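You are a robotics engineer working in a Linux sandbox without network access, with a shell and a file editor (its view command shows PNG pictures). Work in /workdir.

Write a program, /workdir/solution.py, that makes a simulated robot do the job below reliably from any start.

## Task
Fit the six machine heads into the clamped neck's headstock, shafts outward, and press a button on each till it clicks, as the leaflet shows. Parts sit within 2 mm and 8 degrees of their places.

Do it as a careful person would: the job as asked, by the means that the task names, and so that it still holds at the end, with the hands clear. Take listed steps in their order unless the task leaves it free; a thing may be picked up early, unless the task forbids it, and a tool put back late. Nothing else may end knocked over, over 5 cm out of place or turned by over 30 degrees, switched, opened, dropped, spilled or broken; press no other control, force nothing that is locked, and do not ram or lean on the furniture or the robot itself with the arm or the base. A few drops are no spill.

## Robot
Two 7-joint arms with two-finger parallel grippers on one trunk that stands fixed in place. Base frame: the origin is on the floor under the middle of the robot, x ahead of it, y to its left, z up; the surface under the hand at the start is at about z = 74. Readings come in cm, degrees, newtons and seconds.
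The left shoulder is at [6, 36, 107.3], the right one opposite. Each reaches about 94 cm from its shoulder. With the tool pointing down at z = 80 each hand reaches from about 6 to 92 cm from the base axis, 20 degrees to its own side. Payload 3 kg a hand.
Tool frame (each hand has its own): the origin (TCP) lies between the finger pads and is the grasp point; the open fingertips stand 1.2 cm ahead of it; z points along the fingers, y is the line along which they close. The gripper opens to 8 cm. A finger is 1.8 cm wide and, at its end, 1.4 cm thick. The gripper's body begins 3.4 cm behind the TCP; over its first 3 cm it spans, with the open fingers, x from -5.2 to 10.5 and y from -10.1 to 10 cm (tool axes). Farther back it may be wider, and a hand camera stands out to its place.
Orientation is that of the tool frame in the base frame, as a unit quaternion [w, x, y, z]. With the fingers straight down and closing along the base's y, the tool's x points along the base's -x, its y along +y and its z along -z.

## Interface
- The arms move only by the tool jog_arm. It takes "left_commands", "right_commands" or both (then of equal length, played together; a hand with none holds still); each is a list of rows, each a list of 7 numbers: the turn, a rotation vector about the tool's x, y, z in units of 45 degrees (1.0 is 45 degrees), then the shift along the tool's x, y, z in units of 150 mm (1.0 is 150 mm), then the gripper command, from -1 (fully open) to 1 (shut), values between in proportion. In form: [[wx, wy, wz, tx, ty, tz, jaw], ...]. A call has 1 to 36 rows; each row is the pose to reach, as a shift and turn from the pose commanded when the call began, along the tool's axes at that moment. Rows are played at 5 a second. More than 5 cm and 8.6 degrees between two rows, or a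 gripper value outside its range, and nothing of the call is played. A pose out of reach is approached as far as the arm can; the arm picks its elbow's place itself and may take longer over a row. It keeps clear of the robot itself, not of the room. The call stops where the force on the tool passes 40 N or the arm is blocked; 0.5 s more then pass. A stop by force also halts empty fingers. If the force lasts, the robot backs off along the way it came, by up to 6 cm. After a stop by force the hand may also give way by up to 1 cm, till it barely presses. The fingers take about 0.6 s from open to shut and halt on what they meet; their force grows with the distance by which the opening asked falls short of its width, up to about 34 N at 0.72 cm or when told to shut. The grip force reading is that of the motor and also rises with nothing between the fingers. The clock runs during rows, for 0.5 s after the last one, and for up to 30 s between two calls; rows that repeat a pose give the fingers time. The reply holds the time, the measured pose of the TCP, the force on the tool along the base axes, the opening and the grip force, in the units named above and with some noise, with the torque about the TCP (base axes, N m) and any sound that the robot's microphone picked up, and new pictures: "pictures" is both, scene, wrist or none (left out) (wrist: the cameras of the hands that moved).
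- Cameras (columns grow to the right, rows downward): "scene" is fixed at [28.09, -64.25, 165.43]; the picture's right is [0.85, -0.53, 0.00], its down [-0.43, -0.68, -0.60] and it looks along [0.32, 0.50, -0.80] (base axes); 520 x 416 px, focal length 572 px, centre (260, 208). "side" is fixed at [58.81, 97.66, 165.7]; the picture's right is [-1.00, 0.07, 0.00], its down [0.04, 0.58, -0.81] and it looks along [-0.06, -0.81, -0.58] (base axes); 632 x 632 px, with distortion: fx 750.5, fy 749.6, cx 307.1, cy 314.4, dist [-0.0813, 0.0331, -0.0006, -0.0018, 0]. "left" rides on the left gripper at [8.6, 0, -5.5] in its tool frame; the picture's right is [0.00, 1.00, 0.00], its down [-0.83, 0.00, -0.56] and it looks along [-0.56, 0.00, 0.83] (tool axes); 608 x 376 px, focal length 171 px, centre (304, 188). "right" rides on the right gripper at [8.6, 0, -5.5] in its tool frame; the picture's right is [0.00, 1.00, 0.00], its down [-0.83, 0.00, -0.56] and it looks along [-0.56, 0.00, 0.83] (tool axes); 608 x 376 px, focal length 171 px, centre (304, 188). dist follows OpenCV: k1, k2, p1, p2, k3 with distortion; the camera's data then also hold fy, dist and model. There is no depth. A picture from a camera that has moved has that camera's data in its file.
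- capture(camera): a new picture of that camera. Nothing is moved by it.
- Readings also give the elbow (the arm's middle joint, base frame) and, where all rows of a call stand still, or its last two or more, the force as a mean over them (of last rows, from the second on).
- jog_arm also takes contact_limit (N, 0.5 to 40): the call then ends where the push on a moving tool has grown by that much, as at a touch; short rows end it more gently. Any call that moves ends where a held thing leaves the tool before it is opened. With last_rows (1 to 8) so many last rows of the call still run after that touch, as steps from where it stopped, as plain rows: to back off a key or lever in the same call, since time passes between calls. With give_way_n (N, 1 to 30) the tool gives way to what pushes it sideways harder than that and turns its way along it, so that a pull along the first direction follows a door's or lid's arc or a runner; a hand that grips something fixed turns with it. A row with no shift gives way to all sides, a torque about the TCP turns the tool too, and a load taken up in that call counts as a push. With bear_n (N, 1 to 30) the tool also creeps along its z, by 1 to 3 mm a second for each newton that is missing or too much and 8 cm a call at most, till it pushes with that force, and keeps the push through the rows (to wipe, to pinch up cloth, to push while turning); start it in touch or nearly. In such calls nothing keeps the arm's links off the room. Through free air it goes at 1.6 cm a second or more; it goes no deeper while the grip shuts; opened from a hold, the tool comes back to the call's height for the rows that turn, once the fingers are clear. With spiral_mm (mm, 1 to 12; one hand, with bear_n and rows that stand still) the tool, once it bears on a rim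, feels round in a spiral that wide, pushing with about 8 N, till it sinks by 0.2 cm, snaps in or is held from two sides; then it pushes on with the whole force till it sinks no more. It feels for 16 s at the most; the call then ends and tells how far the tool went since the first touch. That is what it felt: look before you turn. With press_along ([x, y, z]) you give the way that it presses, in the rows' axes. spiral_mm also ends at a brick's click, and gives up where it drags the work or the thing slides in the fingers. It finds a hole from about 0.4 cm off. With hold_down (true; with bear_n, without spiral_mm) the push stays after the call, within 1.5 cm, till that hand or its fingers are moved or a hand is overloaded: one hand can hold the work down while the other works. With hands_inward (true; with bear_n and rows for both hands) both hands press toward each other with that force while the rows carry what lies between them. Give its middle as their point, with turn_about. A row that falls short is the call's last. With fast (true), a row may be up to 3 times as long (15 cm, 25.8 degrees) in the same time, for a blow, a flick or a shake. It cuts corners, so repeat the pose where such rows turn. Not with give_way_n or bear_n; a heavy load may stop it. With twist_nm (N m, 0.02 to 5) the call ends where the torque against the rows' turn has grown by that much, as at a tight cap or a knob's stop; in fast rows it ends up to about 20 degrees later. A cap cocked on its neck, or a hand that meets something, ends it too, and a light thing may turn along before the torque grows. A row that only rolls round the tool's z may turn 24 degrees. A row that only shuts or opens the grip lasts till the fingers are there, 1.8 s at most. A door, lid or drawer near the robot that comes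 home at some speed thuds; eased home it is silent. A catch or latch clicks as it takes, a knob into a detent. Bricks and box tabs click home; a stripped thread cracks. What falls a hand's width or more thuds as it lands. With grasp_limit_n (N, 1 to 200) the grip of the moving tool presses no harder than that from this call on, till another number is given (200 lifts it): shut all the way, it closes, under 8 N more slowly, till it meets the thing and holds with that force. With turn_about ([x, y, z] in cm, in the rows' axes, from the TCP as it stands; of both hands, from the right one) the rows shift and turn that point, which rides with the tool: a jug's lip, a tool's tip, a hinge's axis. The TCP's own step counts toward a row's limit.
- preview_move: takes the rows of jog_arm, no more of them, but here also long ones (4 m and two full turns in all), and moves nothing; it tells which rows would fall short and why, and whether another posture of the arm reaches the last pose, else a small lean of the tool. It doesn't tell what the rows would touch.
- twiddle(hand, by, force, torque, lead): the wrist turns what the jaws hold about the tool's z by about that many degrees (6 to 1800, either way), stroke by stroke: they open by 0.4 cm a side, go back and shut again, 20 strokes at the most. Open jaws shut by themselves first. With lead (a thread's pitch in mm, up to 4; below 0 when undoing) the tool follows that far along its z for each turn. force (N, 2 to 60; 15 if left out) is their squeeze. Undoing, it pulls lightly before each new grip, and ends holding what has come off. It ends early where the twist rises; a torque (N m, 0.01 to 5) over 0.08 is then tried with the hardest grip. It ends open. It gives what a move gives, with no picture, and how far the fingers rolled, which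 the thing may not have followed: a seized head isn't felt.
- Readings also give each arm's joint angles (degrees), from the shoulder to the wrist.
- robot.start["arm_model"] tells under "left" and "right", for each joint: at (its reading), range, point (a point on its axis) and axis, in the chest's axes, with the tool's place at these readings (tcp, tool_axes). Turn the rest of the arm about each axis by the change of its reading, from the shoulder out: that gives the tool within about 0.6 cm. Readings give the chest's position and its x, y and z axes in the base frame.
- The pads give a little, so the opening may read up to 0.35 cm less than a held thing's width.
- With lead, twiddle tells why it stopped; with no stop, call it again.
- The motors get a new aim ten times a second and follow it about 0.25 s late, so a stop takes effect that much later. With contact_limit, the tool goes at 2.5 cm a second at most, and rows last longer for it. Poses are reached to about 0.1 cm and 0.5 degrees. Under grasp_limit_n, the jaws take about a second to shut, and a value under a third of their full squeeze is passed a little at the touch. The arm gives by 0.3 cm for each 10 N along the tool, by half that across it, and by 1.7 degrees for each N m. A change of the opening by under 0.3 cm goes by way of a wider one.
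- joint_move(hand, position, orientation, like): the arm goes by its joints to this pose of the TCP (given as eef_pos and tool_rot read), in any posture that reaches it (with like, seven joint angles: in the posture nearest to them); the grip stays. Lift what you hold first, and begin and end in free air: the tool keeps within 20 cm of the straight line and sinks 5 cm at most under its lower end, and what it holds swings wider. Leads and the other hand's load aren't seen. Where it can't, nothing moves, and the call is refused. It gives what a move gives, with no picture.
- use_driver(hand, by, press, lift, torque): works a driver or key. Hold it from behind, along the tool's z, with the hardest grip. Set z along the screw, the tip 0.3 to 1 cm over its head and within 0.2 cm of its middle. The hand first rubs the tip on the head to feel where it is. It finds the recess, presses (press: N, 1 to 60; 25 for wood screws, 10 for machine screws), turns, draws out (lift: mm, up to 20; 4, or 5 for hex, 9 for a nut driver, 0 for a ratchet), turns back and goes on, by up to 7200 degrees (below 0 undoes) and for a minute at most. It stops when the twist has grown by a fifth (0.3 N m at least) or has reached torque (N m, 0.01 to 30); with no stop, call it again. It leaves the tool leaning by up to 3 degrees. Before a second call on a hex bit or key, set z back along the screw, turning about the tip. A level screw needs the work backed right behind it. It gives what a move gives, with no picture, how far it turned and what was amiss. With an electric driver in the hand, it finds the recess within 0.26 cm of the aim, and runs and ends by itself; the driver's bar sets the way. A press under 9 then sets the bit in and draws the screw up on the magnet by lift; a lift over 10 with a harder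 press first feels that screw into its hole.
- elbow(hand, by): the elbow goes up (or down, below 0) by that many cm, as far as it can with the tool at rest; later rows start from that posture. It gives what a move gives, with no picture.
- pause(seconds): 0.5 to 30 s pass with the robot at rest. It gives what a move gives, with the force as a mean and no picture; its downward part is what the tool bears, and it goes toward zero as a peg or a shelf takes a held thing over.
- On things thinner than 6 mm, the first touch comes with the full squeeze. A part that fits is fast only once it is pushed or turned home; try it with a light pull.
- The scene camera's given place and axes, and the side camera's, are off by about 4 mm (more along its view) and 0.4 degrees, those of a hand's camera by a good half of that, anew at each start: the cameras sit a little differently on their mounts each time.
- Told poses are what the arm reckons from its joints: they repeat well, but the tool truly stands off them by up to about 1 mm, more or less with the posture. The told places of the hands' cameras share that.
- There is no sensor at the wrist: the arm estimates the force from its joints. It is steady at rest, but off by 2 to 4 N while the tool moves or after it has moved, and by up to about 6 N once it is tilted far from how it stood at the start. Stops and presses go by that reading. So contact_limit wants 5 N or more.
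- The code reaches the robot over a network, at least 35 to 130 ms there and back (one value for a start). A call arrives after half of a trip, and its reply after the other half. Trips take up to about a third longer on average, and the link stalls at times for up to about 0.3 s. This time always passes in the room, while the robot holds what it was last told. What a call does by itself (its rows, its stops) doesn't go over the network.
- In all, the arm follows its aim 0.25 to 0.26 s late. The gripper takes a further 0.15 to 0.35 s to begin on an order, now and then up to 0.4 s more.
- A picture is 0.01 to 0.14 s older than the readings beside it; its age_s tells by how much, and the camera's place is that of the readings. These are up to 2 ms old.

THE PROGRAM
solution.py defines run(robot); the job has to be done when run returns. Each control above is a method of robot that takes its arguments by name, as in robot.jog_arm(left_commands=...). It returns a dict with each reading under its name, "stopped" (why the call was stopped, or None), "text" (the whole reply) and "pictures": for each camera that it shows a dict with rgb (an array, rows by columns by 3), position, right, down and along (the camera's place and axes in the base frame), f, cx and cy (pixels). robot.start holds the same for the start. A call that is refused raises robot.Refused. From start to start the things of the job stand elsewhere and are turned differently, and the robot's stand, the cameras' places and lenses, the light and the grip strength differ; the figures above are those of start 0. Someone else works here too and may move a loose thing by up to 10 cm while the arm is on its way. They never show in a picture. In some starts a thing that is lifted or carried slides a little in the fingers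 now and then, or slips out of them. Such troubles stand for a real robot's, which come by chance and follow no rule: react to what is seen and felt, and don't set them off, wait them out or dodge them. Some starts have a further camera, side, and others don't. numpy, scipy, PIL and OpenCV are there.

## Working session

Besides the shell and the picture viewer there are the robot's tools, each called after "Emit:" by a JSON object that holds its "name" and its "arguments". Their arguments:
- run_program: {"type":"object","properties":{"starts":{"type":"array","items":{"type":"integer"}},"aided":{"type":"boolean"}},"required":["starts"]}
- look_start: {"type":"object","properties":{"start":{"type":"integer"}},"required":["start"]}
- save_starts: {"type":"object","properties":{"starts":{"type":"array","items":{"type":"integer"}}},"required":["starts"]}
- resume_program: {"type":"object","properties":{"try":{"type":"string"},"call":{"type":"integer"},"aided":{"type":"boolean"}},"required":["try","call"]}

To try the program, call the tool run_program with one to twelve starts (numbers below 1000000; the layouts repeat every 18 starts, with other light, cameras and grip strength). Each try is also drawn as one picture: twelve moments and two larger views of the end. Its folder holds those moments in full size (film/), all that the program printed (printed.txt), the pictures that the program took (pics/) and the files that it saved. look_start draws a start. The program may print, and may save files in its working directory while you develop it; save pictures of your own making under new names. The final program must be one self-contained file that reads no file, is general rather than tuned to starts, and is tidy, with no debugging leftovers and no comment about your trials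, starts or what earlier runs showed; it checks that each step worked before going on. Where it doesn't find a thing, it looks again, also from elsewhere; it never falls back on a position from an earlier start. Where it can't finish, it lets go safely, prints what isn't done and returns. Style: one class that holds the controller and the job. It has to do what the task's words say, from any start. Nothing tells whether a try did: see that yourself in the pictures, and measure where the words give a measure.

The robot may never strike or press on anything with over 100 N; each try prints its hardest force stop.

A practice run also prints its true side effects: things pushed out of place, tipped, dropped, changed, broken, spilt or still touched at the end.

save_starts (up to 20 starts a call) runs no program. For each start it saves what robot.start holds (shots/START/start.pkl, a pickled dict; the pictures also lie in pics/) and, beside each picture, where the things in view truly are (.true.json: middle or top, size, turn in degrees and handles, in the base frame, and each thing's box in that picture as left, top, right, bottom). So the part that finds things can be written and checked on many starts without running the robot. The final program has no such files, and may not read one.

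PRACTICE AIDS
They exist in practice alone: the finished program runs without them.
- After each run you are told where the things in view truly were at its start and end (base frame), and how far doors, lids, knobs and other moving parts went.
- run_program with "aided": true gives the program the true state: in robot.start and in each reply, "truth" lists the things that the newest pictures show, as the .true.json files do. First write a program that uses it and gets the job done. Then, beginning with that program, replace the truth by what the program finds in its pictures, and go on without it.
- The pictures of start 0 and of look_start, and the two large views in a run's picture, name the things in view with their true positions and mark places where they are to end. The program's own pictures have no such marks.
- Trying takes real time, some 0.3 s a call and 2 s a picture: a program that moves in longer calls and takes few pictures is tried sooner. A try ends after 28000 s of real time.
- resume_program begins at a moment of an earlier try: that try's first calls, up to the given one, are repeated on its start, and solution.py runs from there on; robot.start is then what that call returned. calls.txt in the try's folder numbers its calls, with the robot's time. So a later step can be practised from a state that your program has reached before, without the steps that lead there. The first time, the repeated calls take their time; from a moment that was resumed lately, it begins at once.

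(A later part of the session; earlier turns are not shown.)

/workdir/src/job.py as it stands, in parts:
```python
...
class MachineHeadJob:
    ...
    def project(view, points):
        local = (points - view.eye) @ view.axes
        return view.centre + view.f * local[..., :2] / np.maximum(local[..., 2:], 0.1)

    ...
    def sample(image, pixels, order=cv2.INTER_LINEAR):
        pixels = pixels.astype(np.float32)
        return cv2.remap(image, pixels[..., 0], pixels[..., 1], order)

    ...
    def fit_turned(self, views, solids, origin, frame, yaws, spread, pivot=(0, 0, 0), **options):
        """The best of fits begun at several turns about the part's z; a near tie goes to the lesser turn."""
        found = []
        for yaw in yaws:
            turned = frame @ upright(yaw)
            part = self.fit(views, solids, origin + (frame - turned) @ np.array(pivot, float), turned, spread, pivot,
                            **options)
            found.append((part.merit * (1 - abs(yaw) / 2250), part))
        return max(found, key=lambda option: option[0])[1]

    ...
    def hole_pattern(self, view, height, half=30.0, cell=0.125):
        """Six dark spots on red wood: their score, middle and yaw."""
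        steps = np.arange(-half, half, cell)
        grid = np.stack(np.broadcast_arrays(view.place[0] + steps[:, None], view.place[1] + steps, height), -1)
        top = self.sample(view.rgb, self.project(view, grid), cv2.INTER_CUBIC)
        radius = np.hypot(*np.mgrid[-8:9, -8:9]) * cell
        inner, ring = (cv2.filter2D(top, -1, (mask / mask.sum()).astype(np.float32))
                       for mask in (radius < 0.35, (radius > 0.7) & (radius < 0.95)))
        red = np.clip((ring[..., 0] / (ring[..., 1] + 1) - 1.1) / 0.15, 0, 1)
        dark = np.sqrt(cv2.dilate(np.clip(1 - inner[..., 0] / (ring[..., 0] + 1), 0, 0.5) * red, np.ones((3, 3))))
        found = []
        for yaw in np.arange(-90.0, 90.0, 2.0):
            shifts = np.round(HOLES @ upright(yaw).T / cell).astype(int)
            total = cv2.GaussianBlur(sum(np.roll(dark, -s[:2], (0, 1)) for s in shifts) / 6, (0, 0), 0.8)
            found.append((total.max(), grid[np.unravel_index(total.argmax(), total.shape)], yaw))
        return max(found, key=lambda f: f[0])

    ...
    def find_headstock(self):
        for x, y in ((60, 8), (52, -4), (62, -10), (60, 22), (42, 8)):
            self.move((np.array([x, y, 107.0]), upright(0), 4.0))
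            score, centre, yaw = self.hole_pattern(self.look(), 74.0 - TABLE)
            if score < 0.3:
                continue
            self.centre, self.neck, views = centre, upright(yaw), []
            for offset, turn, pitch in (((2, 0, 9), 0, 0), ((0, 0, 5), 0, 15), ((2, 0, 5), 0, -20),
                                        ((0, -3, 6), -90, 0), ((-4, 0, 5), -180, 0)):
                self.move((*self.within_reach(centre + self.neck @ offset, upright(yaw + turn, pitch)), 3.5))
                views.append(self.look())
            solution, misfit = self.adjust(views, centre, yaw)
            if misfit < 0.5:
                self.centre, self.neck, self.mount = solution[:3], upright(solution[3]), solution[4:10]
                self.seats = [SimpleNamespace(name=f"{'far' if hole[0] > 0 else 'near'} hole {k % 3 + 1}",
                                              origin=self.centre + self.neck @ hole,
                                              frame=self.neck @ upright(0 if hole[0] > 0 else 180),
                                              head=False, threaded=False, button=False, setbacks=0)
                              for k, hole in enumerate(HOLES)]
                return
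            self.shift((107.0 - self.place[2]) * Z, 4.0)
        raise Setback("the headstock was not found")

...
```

```bash
cd /workdir && sed -n 690,1041p src/job.py; cat dev/build.sh; cat dev/hp.py
```

```text
        place, frame = self.hand_for(self.held, source.origin + 0.1 * Z, source.frame)
        place[2] = max(place[2], source.origin[2] - source.kind.lift + 0.2 + self.finger_drop(frame, 2.6))
        self.travel(place + 4 * Z, frame)
        self.move((place, frame, 0.3), contact_limit=6)
        self.let_go(3.0)
        self.stock[source.kind.name].insert(0, source)

    # ------------------------------------------------------------------ parts that have fallen

    def retrieve(self, kind, seat):
        """Picks up a fallen head, or lays a fallen button ready and lists it."""
        part = self.find_stray(kind, self.centre if self.lost_at is None else self.lost_at)
        if part is None:
            print(f"{seat.name}: no fallen {kind.name} can be had")
        elif kind is BUTTONS:
            self.seize(part)
            self.lay_flat()
        elif part.frame[2, 2] > 0.8:
            self.opening = HEADS.opening
            place, frame, _ = self.grasp_pose(part, seat)
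            self.travel(place + 3 * Z, frame)
            self.grasp(part, seat)
            self.shift(3.2 * Z, 0.8)
        else:
            raise Setback("a head has fallen over")
        self.lost_at = None

    def find_stray(self, kind, near):
        """Searches the table and the headstock for a part that is neither fitted nor listed."""
        x, y, _ = (near - self.centre) @ self.neck
        passed, self.opening = list(self.centre + CLAMP_SCREWS @ self.neck.T), 2.2
        for station in ((x + 4, y), (3, 0, 9), (-8, 0), (3, 24), (-12, 24), (-6, -16), (-18, 8)):
            for spot in sorted(self.sightings(*station), key=lambda spot: norm(spot - near)):
                resting = self.headroom(spot[None], 1.0) < 2.6
                fresh = all(norm(spot - other) > 0.9 for other in passed)
                if resting and fresh and self.slack(spot, self.neck) > -8 and sum(
                        norm(spot - other) < 1.2 for other in self.examined) < 2:
                    passed.append(spot)
                    self.examined.append(spot)
                    if part := self.examine(kind, spot):
                        return part
        return None

    def examine(self, kind, spot):
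        """Looks closely at a pale spot; the part that lies there, whichever way up, or None."""
        views = []
        for offset in ((3, 7, 0), (7, 0, 0), (3, -7, 0)):
            place = np.r_[spot[:2], max(spot[2] + 5, self.centre[2] + 3.5)] + self.neck @ offset
            self.travel(*self.within_reach(place, self.neck))
            views.append(self.look())
        solids, pivot = (HEAD, np.array([0.5, 0, 0.3])) if kind is HEADS else (BUTTON, kind.middle * X)
        frames = [upright(180 * yaw, np.degrees(np.arcsin(pitch)), 180 * roll)
                  for yaw, pitch, roll in SAMPLES[:600 if kind is HEADS else 300, :3]]
        found = [self.fit(views, solids, spot - frame @ pivot, frame, np.repeat([0.8, 0], 3), pivot,
                          tries=600, stages=1) for frame in frames]
        for keep, shift, turn in ((30, 0.3, 20), (10, 0.15, 12), (4, 0.08, 5)):
            found = [self.fit(views, solids, part.origin, part.frame, np.repeat([shift, turn], 3), pivot, tries=600)
                     for part in sorted(found, key=lambda part: -part.merit)[:keep]]
        best = max(found, key=lambda part: part.merit)
        return part_at(kind, best.origin, best.frame) if best.score > (0.4 if kind is HEADS else 0.56) else None

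    def seize(self, button):
        """Grips a button by any two opposite faces, from where the hand has the most room."""
        middle, options = button.origin + BUTTON_MIDDLE * button.frame[:, 0], []
        corners = button.origin + BUTTON_CORNERS @ button.frame.T
        axes = [axis for axis in button.frame.T if abs(axis[2]) < 0.6]
        for axis, skew, pitch, offset in product(axes, (0, 20, -20, 180, 200, 160), range(-28, 50, 7), (0, 0.5, -0.5)):
            frame = upright(np.degrees(np.arctan2(-axis[0], axis[1])) + skew, pitch)
            span = (corners - middle) @ frame[:, 1]
            opening = np.ptp(span) + 0.7
            place = (middle + frame @ (-0.01 * pitch, (span.min() + span.max()) / 2, 0.8)
                     + offset * np.cross(frame[:, 1], Z))
            fingers = place + np.vstack([(FINGER_SKIN + opening / 2 * Y) * (1, side, 1) for side in (1, -1)]) @ frame.T
            body = self.headroom(place + UNDERSIDE @ frame.T, 0.4) - 0.3
            room, ample = (min(self.headroom(fingers, gap) - 0.15, body, 0.5) for gap in (0.1, 0.6))
            place = place - room * Z
            if room > -0.45 and self.slack(place, frame) > -1 and self.clear_of_leaflet(place, frame):
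                merit = (room + 0.5 * (ample > room - 0.1) - 0.008 * abs(pitch) - 0.3 * (skew % 180 > 0)
                         - 0.5 * abs(offset) - abs(axis[2]) - 0.2 * abs(axis @ button.frame[:, 0]))
                options.append((merit, place, frame, opening))
        if not options:
            raise Setback("a button lies where the hand cannot get at it")
        _, place, frame, self.opening = max(options, key=lambda option: option[0])
        above = np.r_[place[:2], max(place[2] + 3, self.centre[2] + 4)]
        self.travel(above, frame)
        if self.move((place + 1.9 * Z, frame, 0.5), contact_limit=9) > 0.4:
            raise Setback("the hand met something on its way down")
        self.pinch(place, frame, (0.5, 2.8))
        self.held = SimpleNamespace(kind=BUTTONS, source=button, origin=(button.origin - self.place) @ self.frame,
                                    frame=self.frame.T @ button.frame)
        self.move((above, frame, 0.8))

    def lay_flat(self):
        """Sets the held button down on the emptied drilled block, and tips it over if it stands."""
        block = self.blocks["head"]
        clearing, along = block.origin - 0.5 * block.frame[:, 0], block.frame[:, 1]
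        thin = self.held.frame[:, 1]
        frame = block.frame @ upright((np.degrees(np.arctan2(thin[0], thin[1])) + 90) % 180 - 90)
        corners = (self.held.origin + BUTTON_CORNERS @ self.held.frame.T) @ frame.T
        place = clearing - (corners.min(0) + corners.max(0)) / 2 * (1, 1, 0) + max(0.1 - corners[:, 2].min(), 1.45) * Z
        heading = frame @ self.held.frame[:, 0]
        self.travel(place + 2.5 * Z, frame)
        self.move((place, frame, 0.3), contact_limit=6)
        self.set_fingers(self.reply["left_opening"] + 1.5)
        self.shift(2.5 * Z)
        self.opening = 0
        self.move(*[(clearing + ahead * along + (FINGER_TIP + height) * Z, block.frame, step) for ahead, height, step in
                    ((-3.2, 3.0, 1.0), (-3.2, 1.8, 0.6), (-0.4, 1.8, 0.3), (-0.4, 3.0, 0.6))])
        frame = upright(np.degrees(np.arctan2(heading[1], heading[0])))
        origin = clearing + 0.7 * along + frame @ (-FLAT_BUTTONS.middle, 0, FLAT_BUTTONS.lift)
        self.stock["button"].insert(0, part_at(FLAT_BUTTONS, origin, frame))
        self.examined = []

    # ------------------------------------------------------------------ heads

    def head_in_hand(self):
        """Measures how the head lies in the fingers now: it may have turned, tipped or slid down."""
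        origin, frame = self.place + self.frame @ self.held.origin, self.frame @ self.held.frame
        head = self.fit_turned([self.look()], HEAD, origin - 0.3 * frame[:, 2], frame, (-24, -12, 0, 12, 24),
                               (0.25, 0, 0.8, 0, 12, 8), SHAFT_HEIGHT * Z, pull=0.05 * np.r_[X, 0, 0, 0])
        if head.score > 0.25:
            self.held.origin, self.held.frame = (head.origin - self.place) @ self.frame, self.frame.T @ head.frame

    def head_in_seat(self, seat):
        """Looks at a seat from above, and again from aside if that shows nothing; the head in it, or None."""
        for _ in range(2):
            head = self.fit_turned([self.look()], HEAD_TOP, seat.origin, seat.frame, (-30, -15, 0, 15, 30),
                                   (0.6, 0.3, 0, 0, 0, 9), tries=800)
            if head.score > 0.35:
                return head
            self.shift(self.neck @ (0, 4, 1.5), 2.0)
        return None

    def insert_head(self, seat):
        """Brings the held head down into its hole and lets go; tries beside it if the post meets the wood."""
        self.travel(*self.hand_for(self.held, seat.origin + (POST_LENGTH + 1.6) * Z, seat.frame))
        for shift in (0, 0.25, -0.25, 0.5, -0.5):
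            self.head_in_hand()
            aim = seat.origin + shift * seat.frame[:, 0]
            self.settle(*self.hand_for(self.held, aim + (POST_LENGTH + 0.4) * Z, seat.frame), 0.08)
            place, frame = self.hand_for(self.held, aim + 0.1 * Z, seat.frame)
            place[2] = max(place[2], aim[2] + 0.15 + self.finger_drop(frame, HEADS.release))
            self.move((place, frame, 0.25), contact_limit=8)
            if self.place[2] - place[2] < 1.2:
                return self.let_go(3.0)
            self.shift(1.5 * Z)
        raise Setback("the post does not enter the hole")

    def true_head(self, seat):
        """Checks that the head is down and points straight out, and turns it till it does."""
        for _ in range(4):
            head = self.head_in_seat(seat)
            seat.head = head is not None
            if head is None:
                self.lost_at = seat.origin
                raise Setback("no head is seen in the hole")
            yaw = angles(seat.frame.T @ head.frame)[0]
            if abs(yaw) < 1.5 and norm(head.origin - seat.origin) < 0.25:
                return
            place, frame, _ = self.grasp_pose(part_at(HEADS, seat.origin, seat.frame), seat)
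            frame = upright(np.clip(yaw, -10, 10)) @ frame
            self.pinch(place, frame, HEADS.widths)
            self.move((place, upright(-yaw) @ frame, 0.4))
            self.set_fingers(HEADS.release)
            self.shift(3.0 * Z)

    def fit_head(self, seat):
        if not seat.head:
            if not self.fetch(HEADS, seat):
                return
            self.insert_head(seat)
        self.true_head(seat)

    # ------------------------------------------------------------------ buttons

    def threading_pose(self, hold, mouth, frame):
        """The hand's pose with the bore's mouth at this point; the hand may roll about the shaft."""
        def pose(_, roll):
            return self.hand_for(hold, mouth, frame @ upright(0, 0, roll))

        return self.lean(pose, (0,), range(-20, 21, 2))

    def mouth_in_hand(self, view):
        """Where the held button's mouth is now: the button may have slid down in the fingers."""
        expected, up = self.place + self.frame @ self.held.origin, self.frame[:, 2]
        button = self.fit([view], self.held.kind.solids, expected - 0.3 * up, self.frame @ self.held.frame,
                          (0.3, 0.15, 0.6, 0, 6, 0), BUTTON_MIDDLE * X, pull=0.1 * np.r_[X, 0, 0, 0])
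        slide = (expected - button.origin) @ up
        if slide > 0.22:
            self.held.origin, expected = self.held.origin - slide * Z, expected - slide * up
        return self.nearest_in_line(view, button.origin, expected)

    def thread_button(self, seat):
        """Slides the held button most of the way on to the shaft and lets go."""
        along = seat.frame[:, 0]
        tip = seat.origin + seat.frame @ (SHAFT_END, 0, SHAFT_HEIGHT)
        place, frame, _ = self.threading_pose(self.held, tip + 0.6 * along, seat.frame)
        self.travel(place + 2.5 * Z, frame)
        if self.move((place, frame, 0.5), contact_limit=8) > 0.4:
            raise Setback("something is in the way in front of the shaft")
        for lift in (0, 0.1, -0.1, 0.2, -0.2, 0.3, -0.3):
            self.settle(place, frame, 0.15)
            view = self.look()
            head = self.fit([view], HEAD_TOP, seat.origin, seat.frame, (0.3, 0.2, 0, 0, 0, 7))
            if head.score < 0.28:
                seat.head, self.lost_at = False, seat.origin
                raise Setback("the head is not seen in its place")
            aim = self.nearest_in_line(view, head.origin + head.frame @ (SHAFT_END, 0, SHAFT_HEIGHT), tip)
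            touch = self.place + aim - self.mouth_in_hand(view) + lift * Z
            self.settle(touch + 0.25 * along, frame, 0.04)
            self.move((touch - 0.82 * along, frame, 0.1), contact_limit=5)
            if (touch - self.place) @ along > 0.5:
                seat.threaded = True
                if self.clicked:
                    self.shift(0.25 * along, 0.1)
                return self.let_go(2.2)
            self.shift(0.7 * along, 0.3)
            place = self.hand_for(self.held, tip + 0.6 * along, frame @ self.held.frame)[0]
        raise Setback("the button does not go on to the shaft")

    def level_button(self, seat):
        """Rolls the loose button flat with the shut fingertips."""
        middle = seat.origin + seat.frame @ (SHAFT_STOP + 0.3 + BUTTON_MIDDLE, 0, SHAFT_HEIGHT + 0.25)

        def pose(pitch, _):
            frame = seat.frame @ upright(0, pitch)
            return middle + frame @ (FINGER_SIDE * (pitch < 0), 0, FINGER_TIP), frame

        place, frame, _ = self.lean(pose, range(0, -22, -3))
        across = self.neck[:, 1]
        self.opening = 0
        self.travel(place + 2.3 * across + 1.5 * Z, frame)
        self.move(*[(place + side * across + height * Z, frame, step) for side, height, step in
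                    ((2.3, 0.5, 0.4), (1.4, 0.5, 0.3), (0.8, 0.35, 0.15), (0.4, 0.25, 0.15), (0, 0.15, 0.15),
                     (0, -0.05, 0.08), (0, -0.05, 1.0), (0, 0.8, 0.3))])

    def pressing_pose(self, seat):
        """The hand's pose with its shut fingers against the back of a button that is home."""
        back = seat.origin + seat.frame @ (SHAFT_STOP + BUTTON_LENGTH, 0, SHAFT_HEIGHT + 0.3)

        def pose(pitch, roll):
            frame = seat.frame @ upright(0, pitch, roll)
            return back + frame @ (FINGER_SIDE, 0, FINGER_TIP - 0.8), frame

        return self.lean(pose, range(0, -22, -3), range(-20, 21, 2))[:2]

    def inspect_button(self, seat):
        """How far the seat's button is from the middle line and from level; feels for it if no picture shows it."""
        place, frame = self.pressing_pose(seat)
        self.opening = 0
        for offset in ((1.0, 0, 1.2), (0.5, 2.5, 2.0), (0.5, -2.5, 2.0)):
            self.travel(place + seat.frame @ offset, frame, over=1.0)
            view = self.look()
            head = self.fit([view], HEAD_TOP[:-1], seat.origin, seat.frame, (0.3, 0.2, 0, 0, 0, 8))
            home = head.origin + head.frame @ (SHAFT_STOP, 0, SHAFT_HEIGHT)
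            button = max((self.fit([view], BUTTON[:2], home + 0.3 * head.frame[:, 0], head.frame @ upright(0, 0, roll),
                                   (0.5, 0.08, 0.08, 16, 4, 4), tries=800) for roll in range(0, 180, 30)),
                         key=lambda found: found.merit)
            if button.score > 0.48:
                middle = button.origin + BUTTON_MIDDLE * button.frame[:, 0]
                return (middle - head.origin) @ seat.frame[:, 1], angles(button.frame)[2] % 180 - 90
        self.push_button(seat, FIRM_PUSH)
        return (SHAFT_STOP + BUTTON_MIDDLE) * head.frame[:, 0] @ seat.frame[:, 1], 0.0

    def push_button(self, seat, depth, sideways=0.0):
        """Presses on the button's back, and may drag it sideways. A firm push that meets nothing tells of its loss."""
        along, across, _ = seat.frame.T
        place, frame = self.pressing_pose(seat)
        self.travel(place + along, frame)
        self.settle(place + 0.7 * along, frame, 0.08)
        self.move((place - depth * along, frame, 0.12), (place - depth * along + sideways * across, frame, 0.06),
                  contact_limit=25)
        short = (self.place - place) @ along + depth
        self.move((place + along, frame, 0.4), contact_limit=25)
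        if depth >= FIRM_PUSH and short < 0.15:
            seat.threaded = seat.button = False
            self.lost_at = seat.origin + 5 * along
            raise Setback("the button is not on the shaft")

    def fit_button(self, seat):
        """Sees to it that the seat's button is on, level and clicked home, and that it points straight out."""
        if not seat.head:
            self.fit_head(seat)
        self.clicked, depth, levellings = seat.button, 0.15, 0
        if not seat.threaded:
            if not seat.head or not self.fetch(BUTTONS, seat):
                return
            self.thread_button(seat)
            self.level_button(seat)
        for tolerance in np.linspace(0.11 if seat.button else 0.07, 0.15, 10):
            aside, roll = self.inspect_button(seat)
            if abs(roll) > 7 and levellings < 3:
                self.level_button(seat)
                levellings += 1
            elif not self.clicked:
                self.push_button(seat, depth)
                depth = min(depth + 0.15, FIRM_PUSH)
            elif abs(aside) > tolerance:
                self.push_button(seat, 0.12, -1.2 * aside)  # the head has play in its hole and swings along
            elif abs(roll) <= 7:
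                return
            seat.button = self.clicked
        raise Setback("the button does not sit straight" if self.clicked else "the button did not click")

    # ------------------------------------------------------------------ the job

    def attempt(self, step, seat):
        """Repeats a step till it works, or till there have been too many setbacks at this seat."""
        while seat.setbacks < PATIENCE:
            try:
                return step(seat)
            except Setback as setback:
                seat.setbacks += 1
                print(f"{seat.name}: {setback}")
                with suppress(Setback):
                    self.back_off()

    def back_off(self):
        """Lifts the hand after a setback; a part that it has gripped but not yet taken stays where it is."""
        if not self.held and self.opening == 0 and self.reply["left_opening"] > 0.3:
            self.set_fingers(self.reply["left_opening"] + 0.8)
        self.shift(np.clip(self.centre[2] + CRUISE - self.place[2], 0, 4) * Z, contact_limit=20)

    def withdraw(self):
        """Sets down whatever is still held, and takes the hand clear of the work."""
        if self.held:
            with suppress(Setback):
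                self.put_back()
        with suppress(Setback):
            self.travel(self.centre + self.neck @ (-15, 15, 25), self.neck)

    def run(self):
        try:
            self.move((np.array([24.0, -46.0, 113.0]), upright(0), 4.0), hand="right")
            self.find_headstock()
            self.survey(HEADS)
            self.survey(BUTTONS)
            for step in (self.fit_head, self.fit_button, self.fit_button):  # the last round checks the work
                for seat in self.seats:
                    self.attempt(step, seat)
        except Setback as setback:
            print(f"Stopped: {setback}.")
        if self.seats:
            self.withdraw()
        undone = [f"the {name} at {seat.name}" for seat in self.seats for name in ("head", "button")
                  if not getattr(seat, name) or seat.setbacks == PATIENCE]
        print("All six heads and buttons are fitted." if self.seats and not undone else
              f"Not done: {', '.join(undone) or 'all heads and buttons'}.")


def run(robot):
    MachineHeadJob(robot).run()
cd /workdir; cat src/job.py dev/hooks.py > solution.py; python3 -c "import solution"; rm -rf __pycache__
from off import *
import re
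def pattern(J, view, height, mode, half=30.0, cell=0.125):
    steps = np.arange(-half, half, cell)
    grid = np.stack(np.broadcast_arrays(view.place[0] + steps[:, None], view.place[1] + steps, height), -1)
    top = J.sample(view.rgb, J.project(view, grid), cv2.INTER_CUBIC)
    radius = np.hypot(*np.mgrid[-8:9, -8:9]) * cell
    if mode == 0:
        inner, ring = (cv2.filter2D(top, -1, (mask / mask.sum()).astype(np.float32)) for mask in (radius < 0.35, (radius > 0.7) & (radius < 0.95)))
        red = np.clip((ring[..., 0] / (ring[..., 1] + 1) - 1.1) / 0.15, 0, 1)
        d = np.clip(1 - inner[..., 0] / (ring[..., 0] + 1), 0, 0.5) * red
    else:
        top = cv2.GaussianBlur(top, (0, 0), 1.2)
        ring = cv2.erode(top, np.uint8((radius > 0.7) & (radius < 0.85)))
        red = np.clip((ring[..., 0] / (ring[..., 1] + 1) - 0.9) / 0.1, 0, 1) if mode == 2 else 1
        d = np.clip(1 - top[..., 0] / (ring[..., 0] + 1), 0, 0.5) * red
    dark = np.sqrt(cv2.dilate(d, np.ones((3, 3))))
    best = 0
    for yaw in np.arange(-90.0, 90.0, 4.0) + 2:
        shifts = np.round(HOLES @ upright(yaw).T / cell).astype(int)
        best = np.maximum(best, cv2.GaussianBlur(sum(np.roll(dark, -s[:2], (0, 1)) for s in shifts) / 6, (0, 0), 0.8))
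    return best, grid
files = {int(f.split('start')[1].split('/')[0]): f for f in sorted(glob.glob('/workdir/runs/*/v001_find_headstock.pkl'))}
fs = [files[k] for k in sorted(files)][::2] + ['/workdir/runs/038_start52/v007_find_headstock.pkl', '/workdir/runs/038_start52/v013_find_headstock.pkl']
res = {}
for f in fs:
    t = [l for l in open(f.rsplit('/', 1)[0] + '/printed.txt') if l.startswith('NECK')][-1]
    c = np.array(t[6:].split(']')[0].split(), float)[:3]
    J, v = load(f); rgb = v.rgb
    for g in (1,) if '52' in f[-40:-20] else (0.55, 1, 2.3, 3):
        v.rgb = np.clip(rgb * g, 0, 255).round()
        for mode in (0, 1, 2):
            s, grid = pattern(J, v, 80.2, mode)
            d = norm(grid - c, axis=2)
            res.setdefault((mode, '52' if '52' in f[-40:-20] else g), []).append((s[d < 1].max(), s[d > 6].max(), s[(d > 1.5)].max()))
for k in sorted(res, key=str):
    r = np.array(res[k]); print(k, len(r), 'true min/med', r[:, 0].min().round(2), np.median(r[:, 0]).round(2), 'false max', r[:, 1].max().round(2), 'wrong', (r[:, 2] > r[:, 0]).sum(), 'min gap', (r[:, 0] - r[:, 2]).min().round(2))
```

```bash
cd /workdir && python3 - <<'EOF'
p='src/job.py'
s=open(p).read()
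old=s[s.index('        top = self.sample(view.rgb, self.project(view, grid), cv2.INTER_CUBIC)\n'):s.index('        found = []\n        for yaw in np.arange(-90.0, 90.0, 2.0):')]
new='''        top = cv2.GaussianBlur(self.sample(view.rgb, self.project(view, grid), cv2.INTER_CUBIC), (0, 0), 1.2)
        radius = np.hypot(*np.mgrid[-8:9, -8:9]) * cell
        ring = cv2.erode(top, np.uint8((radius > 0.7) & (radius < 0.85)))
        red = np.clip((ring[..., 0] / (ring[..., 1] + 1) - 0.9) / 0.1, 0, 1)
        dark = np.sqrt(cv2.dilate(np.clip(1 - top[..., 0] / (ring[..., 0] + 1), 0, 0.5) * red, np.ones((3, 3))))
'''
s=s.replace(old,new)
s=s.replace('"""Six dark spots on red wood: their score, middle and yaw."""','"""Six spots that are darker than the reddish wood all round them: their score, middle and yaw."""')
s=s.replace('            if score < 0.3:\n                continue\n            self.centre, self.neck, views','            if score < 0.42:\n                continue\n            self.centre, self.neck, views')
open(p,'w').write(s)
EOF
grep -n "score < 0.42" src/job.py; awk 'length>120' src/job.py; sh dev/build.sh; cat dev/hooks.py | head -80; cat dev/sum.sh dev/margins.py
```

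```text
456:            if score < 0.42:


# ======================= dev hooks =======================
import pickle as _pk, sys as _sys, time as _time, traceback as _tb
np.set_printoptions(precision=2, suppress=True, linewidth=200)
class Dev(MachineHeadJob):
    n = 0; truth = None; calls = 0; quiet = False; scores = []
    def take(self, reply):
        if reply.get('truth'): self.truth = reply['truth']
        return super().take(reply)
    def who(self):
        f = _sys._getframe(2); names = []
        while f and len(names) < 2:
            if f.f_code.co_name not in ('move', 'jog', 'look', 'w', '<genexpr>', 'fit', 'fit_turned'): names.append(f.f_code.co_name)
            f = f.f_back
        return '<'.join(names)
    def jog(self, rows, hand='left', **limits):
        try: super().jog(rows, hand, **limits)
        finally:
            self.calls += 1
            r = self.reply
            extra = [l for l in r['text'].split('\n') if l and not l.startswith(('left_', 'right_', 'chest', 't:', 'left joints', 'right joints'))]
            print(f"  j{self.calls} t{r['t']:.0f} {self.who()} n{len(rows)}", self.place, angles(self.frame).round(1), 'F', np.round(r.get('left_mean force', r['left_force']), 1), 'op', r['left_opening'], r['left_finger_force'], r['stopped'] or '', extra or '')
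            w = self.who()
            if any(k in w for k in ('thread_button', 'level_button', 'push_button')) and getattr(self, 'seat', None): print('      true', w.split('<')[0], self.near(self.seat, 'button'))
    def move(self, *stops, **kw):
        e = super().move(*stops, **kw)
        if kw.get('hand', 'left') == 'left': print('      miss', self.place - stops[-1][0])
        return e
    def look(self):
        cap = self.robot.capture; box = {}
        class R:
            Refused = self.robot.Refused
            def capture(_, **kw): box['r'] = cap(**kw); return box['r']
        real, self.robot = self.robot, R()
        try: v = super().look()
        finally: self.robot = real
        self.calls += 1
        if box['r'].get('truth'): self.truth = box['r']['truth']
        self.n += 1; v.name = f'v{self.n:03d}_{self.who().split("<")[0]}'
        d = {k: x for k, x in vars(v).items() if k not in ('edges', 'sharp', 'wide', 'rgb')}
        d.update(seat=getattr(self, 'seat', None) and self.seat.name, known=[(p.kind.name, p.kind is FLAT_BUTTONS, p.origin, p.frame) for p in self.known_parts()], blocks={k: (b.origin, b.frame) for k, b in self.blocks.items()}, rgb=v.rgb.astype(np.uint8), truth=self.truth, held=self.held and SimpleNamespace(origin=self.held.origin, frame=self.held.frame, flat=self.held.kind is FLAT_BUTTONS), centre_=self.centre, neck=self.neck, mount=self.mount)
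        _pk.dump(d, open(v.name + '.pkl', 'wb')); print('  LOOK', v.name, 'call', self.calls)
        return v
    def versus(self, solids, f):
        head = any(solids[0] is s for s in HEAD)
        if not self.truth: return ''
        c = f.origin + f.frame @ ((.89, 0, -.63) if head else (1.1, 0, 0))
        ts = [t for t in self.truth if ('head' if head else 'button') in t['name']]
        if not ts: return ''
        t = min(ts, key=lambda t: norm(t['centre'] - c))
        return f"| est-true {(c - t['centre']) @ upright(angles(f.frame)[0])} yaw {(angles(f.frame)[0] - t['yaw'] - 90 + 90) % 180 - 90:.0f} tilt {t['tilt']} span {t['foot_top_z'][1] - t['foot_top_z'][0]:.1f}"
    def fit(self, view, solids, *a, **k):
        f = super().fit(view, solids, *a, **k)
        if self.quiet:
            if k.get('stages') == 1 or f.merit > self.best.merit or a[2][0] < self.best.sp: self.best = f; f.sp = a[2][0]
        elif solids[0] is BUTTON[0] and len(solids) == 2: self.scores.append(round(float(f.score), 2))
        elif _sys._getframe(1).f_code.co_name != '<genexpr>': print('  FIT', self.who(), f'{f.score:.2f}', f.change, self.versus(solids, f))
        return f
    def fit_turned(self, view, solids, *a, **k):
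        f = super().fit_turned(view, solids, *a, **k)
        if len(view) == 2 and len(a[2]) == 2: print('  FLIP', [round(float(super(Dev, self).fit_turned(view, solids, a[0], a[1], (y,), *a[3:], **k).merit), 2) for y in a[2]])
        print('  FITT', self.who(), f'{f.score:.2f}', f.change, angles(f.frame).round(1), self.versus(solids, f))
        return f
    def inspect_button(self, seat):
        self.scores = []
        try: b = super().inspect_button(seat)
        except Setback: print('  SHAFT none', self.scores); raise
        print('  SHAFT', seat.name, [max(self.scores[i:i + 6]) for i in range(0, len(self.scores), 6)], np.round(b, 2), self.near(seat, 'button')); return b
    def near(self, seat, name):
        ts = [t for t in self.truth or [] if name in t['name'] and norm(t['centre'] - seat.origin - seat.frame[:, 0] * (3.4 if name == 'button' else .9)) < 2.5]
        return [((t['centre'] - seat.origin) @ seat.frame, t['yaw'], t['tilt'], t['foot_top_z']) for t in ts]
    def hole_pattern(self, *a, **k):
        r = super().hole_pattern(*a, **k); print('HOLES', r); return r
    def adjust(self, *a):
        r = super().adjust(*a); print('NECK', r[0][:4], r[0][4:7], np.degrees(r[0][7:10]), r[0][10:], round(r[1], 2)); return r
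    def sightings(self, *a):
        r = super().sightings(*a); print('SIGHT', [p.round(1).tolist() for p in r]); return r
    def survey(self, kind, *a):
        super().survey(kind, *a); b = self.blocks[kind.name]
# per start: setbacks, end line, inspect scores
for d in /workdir/runs/$1; do echo "== ${d##*/}: $(grep -h '^far\|^near\|^Stopped\|^Not\|^END\|CRASH' $d/printed.txt | sed 's/\[(1, 1), (1, 1), (1, 1), (1, 1), (1, 1), (1, 1)\]/ok/' | tr '\n' ';' | cut -c1-600)"; done
import glob,re,sys,collections,numpy as np
V=collections.defaultdict(list)
for f in sorted(sum((glob.glob(f'/workdir/runs/{g}/printed.txt') for g in sys.argv[1:]),[])):
    n=f.split('/')[-2]; step=None
    for l in open(f):
        if l.startswith('STEP'): step='head' if 'fit_head' in l else 'button'
        if m:=re.match(r'HOLES \((?:np.float32\()?([\d.]+)',l): V['holes'].append((float(m[1]),n))
        if l.startswith('NECK'): V['-misfit'].append((-float(l.split()[-1]),n))
        if m:=re.match(r'  FITT (\w+)<\S+ ([\d.-]+)',l): V[m[1]+' '+step].append((float(m[2]),n))
        if m:=re.match(r'  FIT thread_button\S+ ([\d.-]+)',l): V['thread head'].append((float(m[1]),n))
        if m:=re.match(r'  FIT mouth_in_hand\S+ ([\d.-]+)',l): V['mouth'].append((float(m[1]),n))
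        if m:=re.match(r'  SHAFT \w+ hole \d \[([\d.]+)',l): V['inspect'].append((float(m[1]),n))
        if m:=re.match(r'  FLIP \[(.*), (.*)\]',l): V['-flip '+step].append((round(-float(m[2])/float(m[1]),2),n))
for k,v in V.items():
    v.sort(); print(k,len(v),np.percentile([x[0] for x in v],[5,50,95]).round(2),[(a,b[-2:]) for a,b in v[:6]])
```

Emit:
{"name": "run_program", "arguments": {"starts": [52,1054,1025,1070,1040,1020,1087,1088]}}

```text
start 52: the program ran to its end; ended at 741 s after 431 calls; force stops 0; side effects: none; picture: runs/044_start52/film.png
truly, at the start (base frame, cm): machine head middle [40.2, 10.3, 76.6], turned -57.0 degrees; machine head middle [43.0, 6.0, 76.6], turned -57.0 degrees; machine head middle [45.9, 1.6, 76.6], turned -57.0 degrees; machine head middle [45.9, 14.0, 76.6], turned -57.0 degrees; machine head middle [48.7, 9.7, 76.6], turned -57.0 degrees; machine head middle [51.6, 5.3, 76.6], turned -57.0 degrees; tuning button middle [63.0, 20.1, 76.3], turned -95.0 degrees; tuning button middle [62.5, 14.9, 76.3], turned -95.0 degrees; tuning button middle [62.1, 9.7, 76.3], turned -95.0 degrees; tuning button middle [68.1, 19.6, 76.3], turned -95.0 degrees; tuning button middle [67.7, 14.4, 76.3], turned -95.0 degrees; tuning button middle [67.3, 9.3, 76.3], turned -95.0 degrees; drilled walnut block middle [46.0, 7.9, 75.6], turned -57.0 degrees; grooved walnut block middle [65.1, 14.7, 74.9], turned -95.0 degrees; leaflet middle [89.8, 0.9, 87.3], turned -85.0 degrees
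truly, at the end (base frame, cm): machine head middle [57.5, -11.0, 79.6], turned 89.0 degrees; machine head middle [57.5, -7.0, 79.6], turned 91.0 degrees; machine head middle [57.5, -3.0, 79.6], turned 89.0 degrees; machine head middle [63.9, -11.0, 79.6], turned -91.0 degrees; machine head middle [63.9, -7.0, 79.6], turned -91.0 degrees; machine head middle [63.9, -3.0, 79.6], turned -91.0 degrees; tuning button middle [66.4, -11.1, 80.9], turned 89.0 degrees; tuning button middle [66.4, -7.1, 80.9], turned 89.0 degrees; tuning button middle [66.4, -3.1, 80.9], turned 89.0 degrees; tuning button middle [55.0, -10.9, 80.9], turned 89.0 degrees; tuning button middle [55.0, -7.1, 80.9], turned 91.0 degrees; tuning button middle [55.0, -3.0, 80.9], turned 89.0 degrees; drilled walnut block middle [46.0, 7.9, 75.6], turned -57.0 degrees; grooved walnut block middle [65.2, 14.7, 74.9], turned -95.0 degrees

start 1054: the program ran to its end; ended at 594 s after 332 calls; force stops 0; side effects: none; picture: runs/044_start1054/film.png
truly, at the start (base frame, cm): machine head middle [39.2, 19.2, 76.6], turned -63.0 degrees; machine head middle [41.6, 14.5, 76.6], turned -63.0 degrees; machine head middle [43.9, 9.9, 76.6], turned -63.0 degrees; machine head middle [45.3, 22.2, 76.6], turned -63.0 degrees; machine head middle [47.6, 17.6, 76.6], turned -63.0 degrees; machine head middle [50.0, 13.0, 76.6], turned -63.0 degrees; tuning button middle [72.8, 19.3, 76.3], turned -54.0 degrees; tuning button middle [75.9, 15.1, 76.3], turned -54.0 degrees; tuning button middle [78.9, 10.9, 76.3], turned -54.0 degrees; tuning button middle [77.1, 22.4, 76.3], turned -54.0 degrees; tuning button middle [80.1, 18.2, 76.3], turned -54.0 degrees; tuning button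 middle [83.1, 14.0, 76.3], turned -54.0 degrees; leaflet middle [86.2, -16.5, 87.3], turned -97.0 degrees
truly, at the end (base frame, cm): machine head middle [63.9, -11.0, 79.6], turned -89.0 degrees; machine head middle [63.9, -7.0, 79.6], turned -90.0 degrees; machine head middle [57.5, -7.0, 79.6], turned 89.0 degrees; machine head middle [63.9, -3.0, 79.6], turned -90.0 degrees; machine head middle [57.5, -11.0, 79.6], turned 90.0 degrees; machine head middle [57.5, -3.0, 79.6], turned 90.0 degrees; tuning button middle [66.4, -10.9, 80.9], turned 91.0 degrees; tuning button middle [66.4, -3.0, 80.9], turned 90.0 degrees; tuning button middle [55.0, -6.9, 80.9], turned 89.0 degrees; tuning button middle [66.4, -7.0, 80.9], turned 90.0 degrees; tuning button middle [55.0, -11.0, 80.9], turned 90.0 degrees; tuning button middle [55.0, -3.0, 80.9], turned 90.0 degrees; drilled walnut block middle [44.7, 16.1, 75.6], turned -63.0 degrees

start 1025: the program ran to its end; ended at 527 s after 310 calls; force stops 0; side effects: none; picture: runs/044_start1025/film.png
truly, at the start (base frame, cm): machine head middle [50.8, 19.5, 76.6], turned -122.0 degrees; machine head middle [48.1, 15.0, 76.6], turned -122.0 degrees; machine head middle [45.4, 10.6, 76.6], turned -122.0 degrees; machine head middle [56.6, 15.9, 76.6], turned -122.0 degrees; machine head middle [53.9, 11.5, 76.6], turned -122.0 degrees; machine head middle [51.2, 7.0, 76.6], turned -122.0 degrees; tuning button middle [65.6, 12.0, 76.3], turned -94.0 degrees; tuning button middle [65.2, 6.8, 76.3], turned -94.0 degrees; tuning button middle [64.9, 1.6, 76.3], turned -94.0 degrees; tuning button middle [70.8, 11.6, 76.3], turned -94.0 degrees; tuning button middle [70.4, 6.4, 76.3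], turned -94.0 degrees; tuning button middle [70.1, 1.2, 76.3], turned -94.0 degrees; drilled walnut block middle [51.0, 13.2, 75.6], turned -122.0 degrees
truly, at the end (base frame, cm): machine head middle [63.9, -8.0, 79.6], turned -90.0 degrees; machine head middle [63.9, -12.0, 79.6], turned -90.0 degrees; machine head middle [63.9, -16.0, 79.6], turned -90.0 degrees; machine head middle [57.5, -8.0, 79.6], turned 89.0 degrees; machine head middle [57.5, -12.0, 79.6], turned 90.0 degrees; machine head middle [57.5, -16.0, 79.6], turned 90.0 degrees; tuning button middle [66.4, -16.0, 80.9], turned 90.0 degrees; tuning button middle [66.4, -12.0, 80.9], turned 90.0 degrees; tuning button middle [66.4, -8.0, 80.9], turned 90.0 degrees; tuning button middle [55.0, -16.0, 80.9], turned 90.0 degrees; tuning button middle [55.0, -12.0, 80.9], turned 90.0 degrees; tuning button middle [55.0, -8.0, 80.9], turned 89.0 degrees; drilled walnut block middle [51.0, 13.2, 75.6], turned -122.0 degrees; grooved walnut block middle [67.8, 6.6, 74.9], turned -94.0 degrees

start 1070: the program ran to its end; ended at 586 s after 328 calls; force stops 0; side effects: none; picture: runs/044_start1070/film.png
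truly, at the start (base frame, cm): machine head middle [46.3, 20.5, 76.6], turned -84.0 degrees; machine head middle [46.8, 15.3, 76.6], turned -84.0 degrees; machine head middle [47.4, 10.1, 76.6], turned -84.0 degrees; machine head middle [53.0, 21.2, 76.6], turned -84.0 degrees; machine head middle [53.6, 16.1, 76.6], turned -84.0 degrees; machine head middle [54.2, 10.9, 76.6], turned -84.0 degrees; tuning button middle [72.6, 27.3, 76.3], turned -118.0 degrees; tuning button middle [70.2, 22.7, 76.3], turned -118.0 degrees; tuning button middle [67.8, 18.1, 76.3], turned -118.0 degrees; tuning button middle [77.3, 24.9, 76.3], turned -118.0 degrees; tuning button middle [74.8, 20.3, 76.3], turned -118.0 degrees; tuning button middle [72.4, 15.7, 76.3], turned -118.0 degrees
truly, at the end (base frame, cm): machine head middle [68.9, -6.0, 79.6], turned -89.0 degrees; machine head middle [68.9, -2.0, 79.6], turned -91.0 degrees; machine head middle [68.9, 2.0, 79.6], turned -89.0 degrees; machine head middle [62.5, -6.0, 79.6], turned 90.0 degrees; machine head middle [62.5, -2.0, 79.6], turned 90.0 degrees; machine head middle [62.5, 2.0, 79.6], turned 90.0 degrees; tuning button middle [71.4, 2.1, 80.9], turned 91.0 degrees; tuning button middle [71.4, -2.1, 80.9], turned 89.0 degrees; tuning button middle [71.4, -5.9, 80.9], turned 91.0 degrees; tuning button middle [60.0, 2.0, 80.9], turned 90.0 degrees; tuning button middle [60.0, -2.0, 80.9], turned 90.0 degrees; tuning button middle [60.0, -6.0, 80.9], turned 90.0 degrees; drilled walnut block middle [50.3, 15.7, 75.6], turned -84.0 degrees; grooved walnut block middle [72.5, 21.6, 74.9], turned -118.0 degrees

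start 1040: the program ran to its end; ended at 543 s after 328 calls; force stops 0; side effects: none; picture: runs/044_start1040/film.png
truly, at the start (base frame, cm): machine head middle [53.6, 21.3, 76.6], turned -93.0 degrees; machine head middle [53.3, 16.1, 76.6], turned -93.0 degrees; machine head middle [53.0, 10.9, 76.6], turned -93.0 degrees; machine head middle [60.4, 21.0, 76.6], turned -93.0 degrees; machine head middle [60.1, 15.8, 76.6], turned -93.0 degrees; machine head middle [59.8, 10.6, 76.6], turned -93.0 degrees; tuning button middle [69.7, 23.3, 76.3], turned -85.0 degrees; tuning button middle [70.1, 18.1, 76.3], turned -85.0 degrees; tuning button middle [70.5, 12.9, 76.3], turned -85.0 degrees; tuning button middle [74.9, 23.7, 76.3], turned -85.0 degrees; tuning button middle [75.3, 18.5, 76.3], turned -85.0 degrees; tuning button middle [75.7, 13.4, 76.3], turned -85.0 degrees
truly, at the end (base frame, cm): machine head middle [68.9, -11.0, 79.6], turned -90.0 degrees; machine head middle [68.9, -7.0, 79.6], turned -90.0 degrees; machine head middle [68.9, -3.0, 79.6], turned -89.0 degrees; machine head middle [62.5, -11.0, 79.6], turned 90.0 degrees; machine head middle [62.5, -7.0, 79.6], turned 89.0 degrees; machine head middle [62.5, -3.0, 79.6], turned 89.0 degrees; tuning button middle [71.4, -11.0, 80.9], turned 90.0 degrees; tuning button middle [71.4, -7.0, 80.9], turned 90.0 degrees; tuning button middle [71.4, -2.9, 80.9], turned 91.0 degrees; tuning button middle [60.0, -11.0, 80.9], turned 90.0 degrees; tuning button middle [60.0, -6.9, 80.9], turned 89.0 degrees; tuning button middle [60.0, -2.9, 80.9], turned 89.0 degrees; drilled walnut block middle [56.8, 15.9, 75.6], turned -93.0 degrees; grooved walnut block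 middle [72.8, 18.3, 74.9], turned -86.0 degrees

start 1020: the program ran to its end; ended at 561 s after 330 calls; force stops 0; side effects: none; picture: runs/044_start1020/film.png
truly, at the start (base frame, cm): machine head middle [47.3, 19.4, 76.6], turned -81.0 degrees; machine head middle [48.2, 14.2, 76.6], turned -81.0 degrees; machine head middle [49.0, 9.1, 76.6], turned -81.0 degrees; machine head middle [54.0, 20.5, 76.6], turned -81.0 degrees; machine head middle [54.9, 15.3, 76.6], turned -81.0 degrees; machine head middle [55.7, 10.2, 76.6], turned -81.0 degrees; tuning button middle [72.5, 8.2, 76.3], turned -73.0 degrees; tuning button middle [74.0, 3.2, 76.3], turned -73.0 degrees; tuning button middle [75.5, -1.8, 76.3], turned -73.0 degrees; tuning button middle [77.4, 9.7, 76.3], turned -73.0 degrees; tuning button middle [79.0, 4.7, 76.3], turned -73.0 degrees; tuning button middle [80.5, -0.2, 76.3], turned -73.0 degrees; drilled walnut block middle [51.6, 14.8, 75.6], turned -81.0 degrees
truly, at the end (base frame, cm): machine head middle [68.9, -11.0, 79.6], turned -90.0 degrees; machine head middle [68.9, -7.0, 79.6], turned -89.0 degrees; machine head middle [62.5, -11.0, 79.6], turned 89.0 degrees; machine head middle [68.9, -3.0, 79.6], turned -90.0 degrees; machine head middle [62.5, -7.0, 79.6], turned 90.0 degrees; machine head middle [62.5, -3.0, 79.6], turned 90.0 degrees; tuning button middle [71.4, -11.0, 80.9], turned 90.0 degrees; tuning button middle [71.4, -6.9, 80.9], turned 91.0 degrees; tuning button middle [60.0, -10.9, 80.9], turned 89.0 degrees; tuning button middle [71.4, -3.0, 80.9], turned 90.0 degrees; tuning button middle [60.0, -7.0, 80.9], turned 90.0 degrees; tuning button middle [60.0, -3.0, 80.9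], turned 90.0 degrees; drilled walnut block middle [51.6, 14.8, 75.6], turned -81.0 degrees; grooved walnut block middle [76.5, 4.1, 74.9], turned -73.0 degrees

start 1087: the program ran to its end; ended at 641 s after 351 calls; force stops 0; side effects: none; picture: runs/044_start1087/film.png
truly, at the start (base frame, cm): machine head middle [46.4, 21.3, 76.6], turned -94.0 degrees; machine head middle [46.0, 16.1, 76.6], turned -94.0 degrees; machine head middle [45.6, 10.9, 76.6], turned -94.0 degrees; machine head middle [53.2, 20.8, 76.6], turned -94.0 degrees; machine head middle [52.8, 15.6, 76.6], turned -94.0 degrees; machine head middle [52.4, 10.4, 76.6], turned -94.0 degrees; tuning button middle [66.3, 13.1, 76.3], turned -74.0 degrees; tuning button middle [67.7, 8.1, 76.3], turned -74.0 degrees; tuning button middle [69.1, 3.1, 76.3], turned -74.0 degrees; tuning button middle [71.3, 14.6, 76.3], turned -74.0 degrees; tuning button middle [72.7, 9.6, 76.3], turned -74.0 degrees; tuning button middle [74.1, 4.6, 76.3], turned -74.0 degrees; drilled walnut block middle [49.5, 15.8, 75.6], turned -94.0 degrees
truly, at the end (base frame, cm): machine head middle [63.9, -11.0, 79.6], turned -89.0 degrees; machine head middle [63.9, -7.0, 79.6], turned -91.0 degrees; machine head middle [63.9, -3.0, 79.6], turned -91.0 degrees; machine head middle [57.5, -11.0, 79.6], turned 91.0 degrees; machine head middle [57.5, -7.0, 79.6], turned 89.0 degrees; machine head middle [57.5, -3.0, 79.6], turned 91.0 degrees; tuning button middle [66.4, -11.0, 80.9], turned 91.0 degrees; tuning button middle [66.4, -7.1, 80.9], turned 89.0 degrees; tuning button middle [55.0, -11.1, 80.9], turned 91.0 degrees; tuning button middle [66.4, -3.0, 80.9], turned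 89.0 degrees; tuning button middle [55.0, -6.9, 80.9], turned 89.0 degrees; tuning button middle [55.0, -3.1, 80.9], turned 91.0 degrees; drilled walnut block middle [49.5, 15.8, 75.6], turned -94.0 degrees; grooved walnut block middle [70.1, 8.9, 74.9], turned -74.0 degrees

start 1088: the program ran to its end; ended at 536 s after 304 calls; force stops 0; side effects: none; picture: runs/044_start1088/film.png
truly, at the start (base frame, cm): machine head middle [46.3, 20.5, 76.6], turned -84.0 degrees; machine head middle [46.8, 15.3, 76.6], turned -84.0 degrees; machine head middle [47.4, 10.1, 76.6], turned -84.0 degrees; machine head middle [53.0, 21.2, 76.6], turned -84.0 degrees; machine head middle [53.6, 16.1, 76.6], turned -84.0 degrees; machine head middle [54.2, 10.9, 76.6], turned -84.0 degrees; tuning button middle [72.6, 27.3, 76.3], turned -118.0 degrees; tuning button middle [70.2, 22.7, 76.3], turned -118.0 degrees; tuning button middle [67.8, 18.1, 76.3], turned -118.0 degrees; tuning button middle [77.3, 24.9, 76.3], turned -118.0 degrees; tuning button middle [74.8, 20.3, 76.3], turned -118.0 degrees; tuning button middle [72.4, 15.7, 76.3], turned -118.0 degrees; leaflet middle [96.9, 1.9, 87.3], turned -86.0 degrees; drilled walnut block middle [50.3, 15.7, 75.6], turned -84.0 degrees
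truly, at the end (base frame, cm): machine head middle [68.9, -6.0, 79.6], turned -89.0 degrees; machine head middle [68.9, -2.0, 79.6], turned -89.0 degrees; machine head middle [68.9, 2.0, 79.6], turned -90.0 degrees; machine head middle [62.5, -6.0, 79.6], turned 90.0 degrees; machine head middle [62.5, -2.0, 79.6], turned 90.0 degrees; machine head middle [62.5, 2.0, 79.6], turned 91.0 degrees; tuning button middle [71.4, 2.0, 80.9], turned 90.0 degrees; tuning button middle [71.4, -2.0, 80.9], turned 91.0 degrees; tuning button middle [71.4, -5.9, 80.9], turned 91.0 degrees; tuning button middle [60.0, 1.9, 80.9], turned 91.0 degrees; tuning button middle [60.0, -2.0, 80.9], turned 90.0 degrees; tuning button middle [60.0, -6.0, 80.9], turned 90.0 degrees; drilled walnut block middle [50.3, 15.7, 75.6], turned -84.0 degrees; grooved walnut block middle [72.6, 21.5, 74.9], turned -117.0 degrees
```

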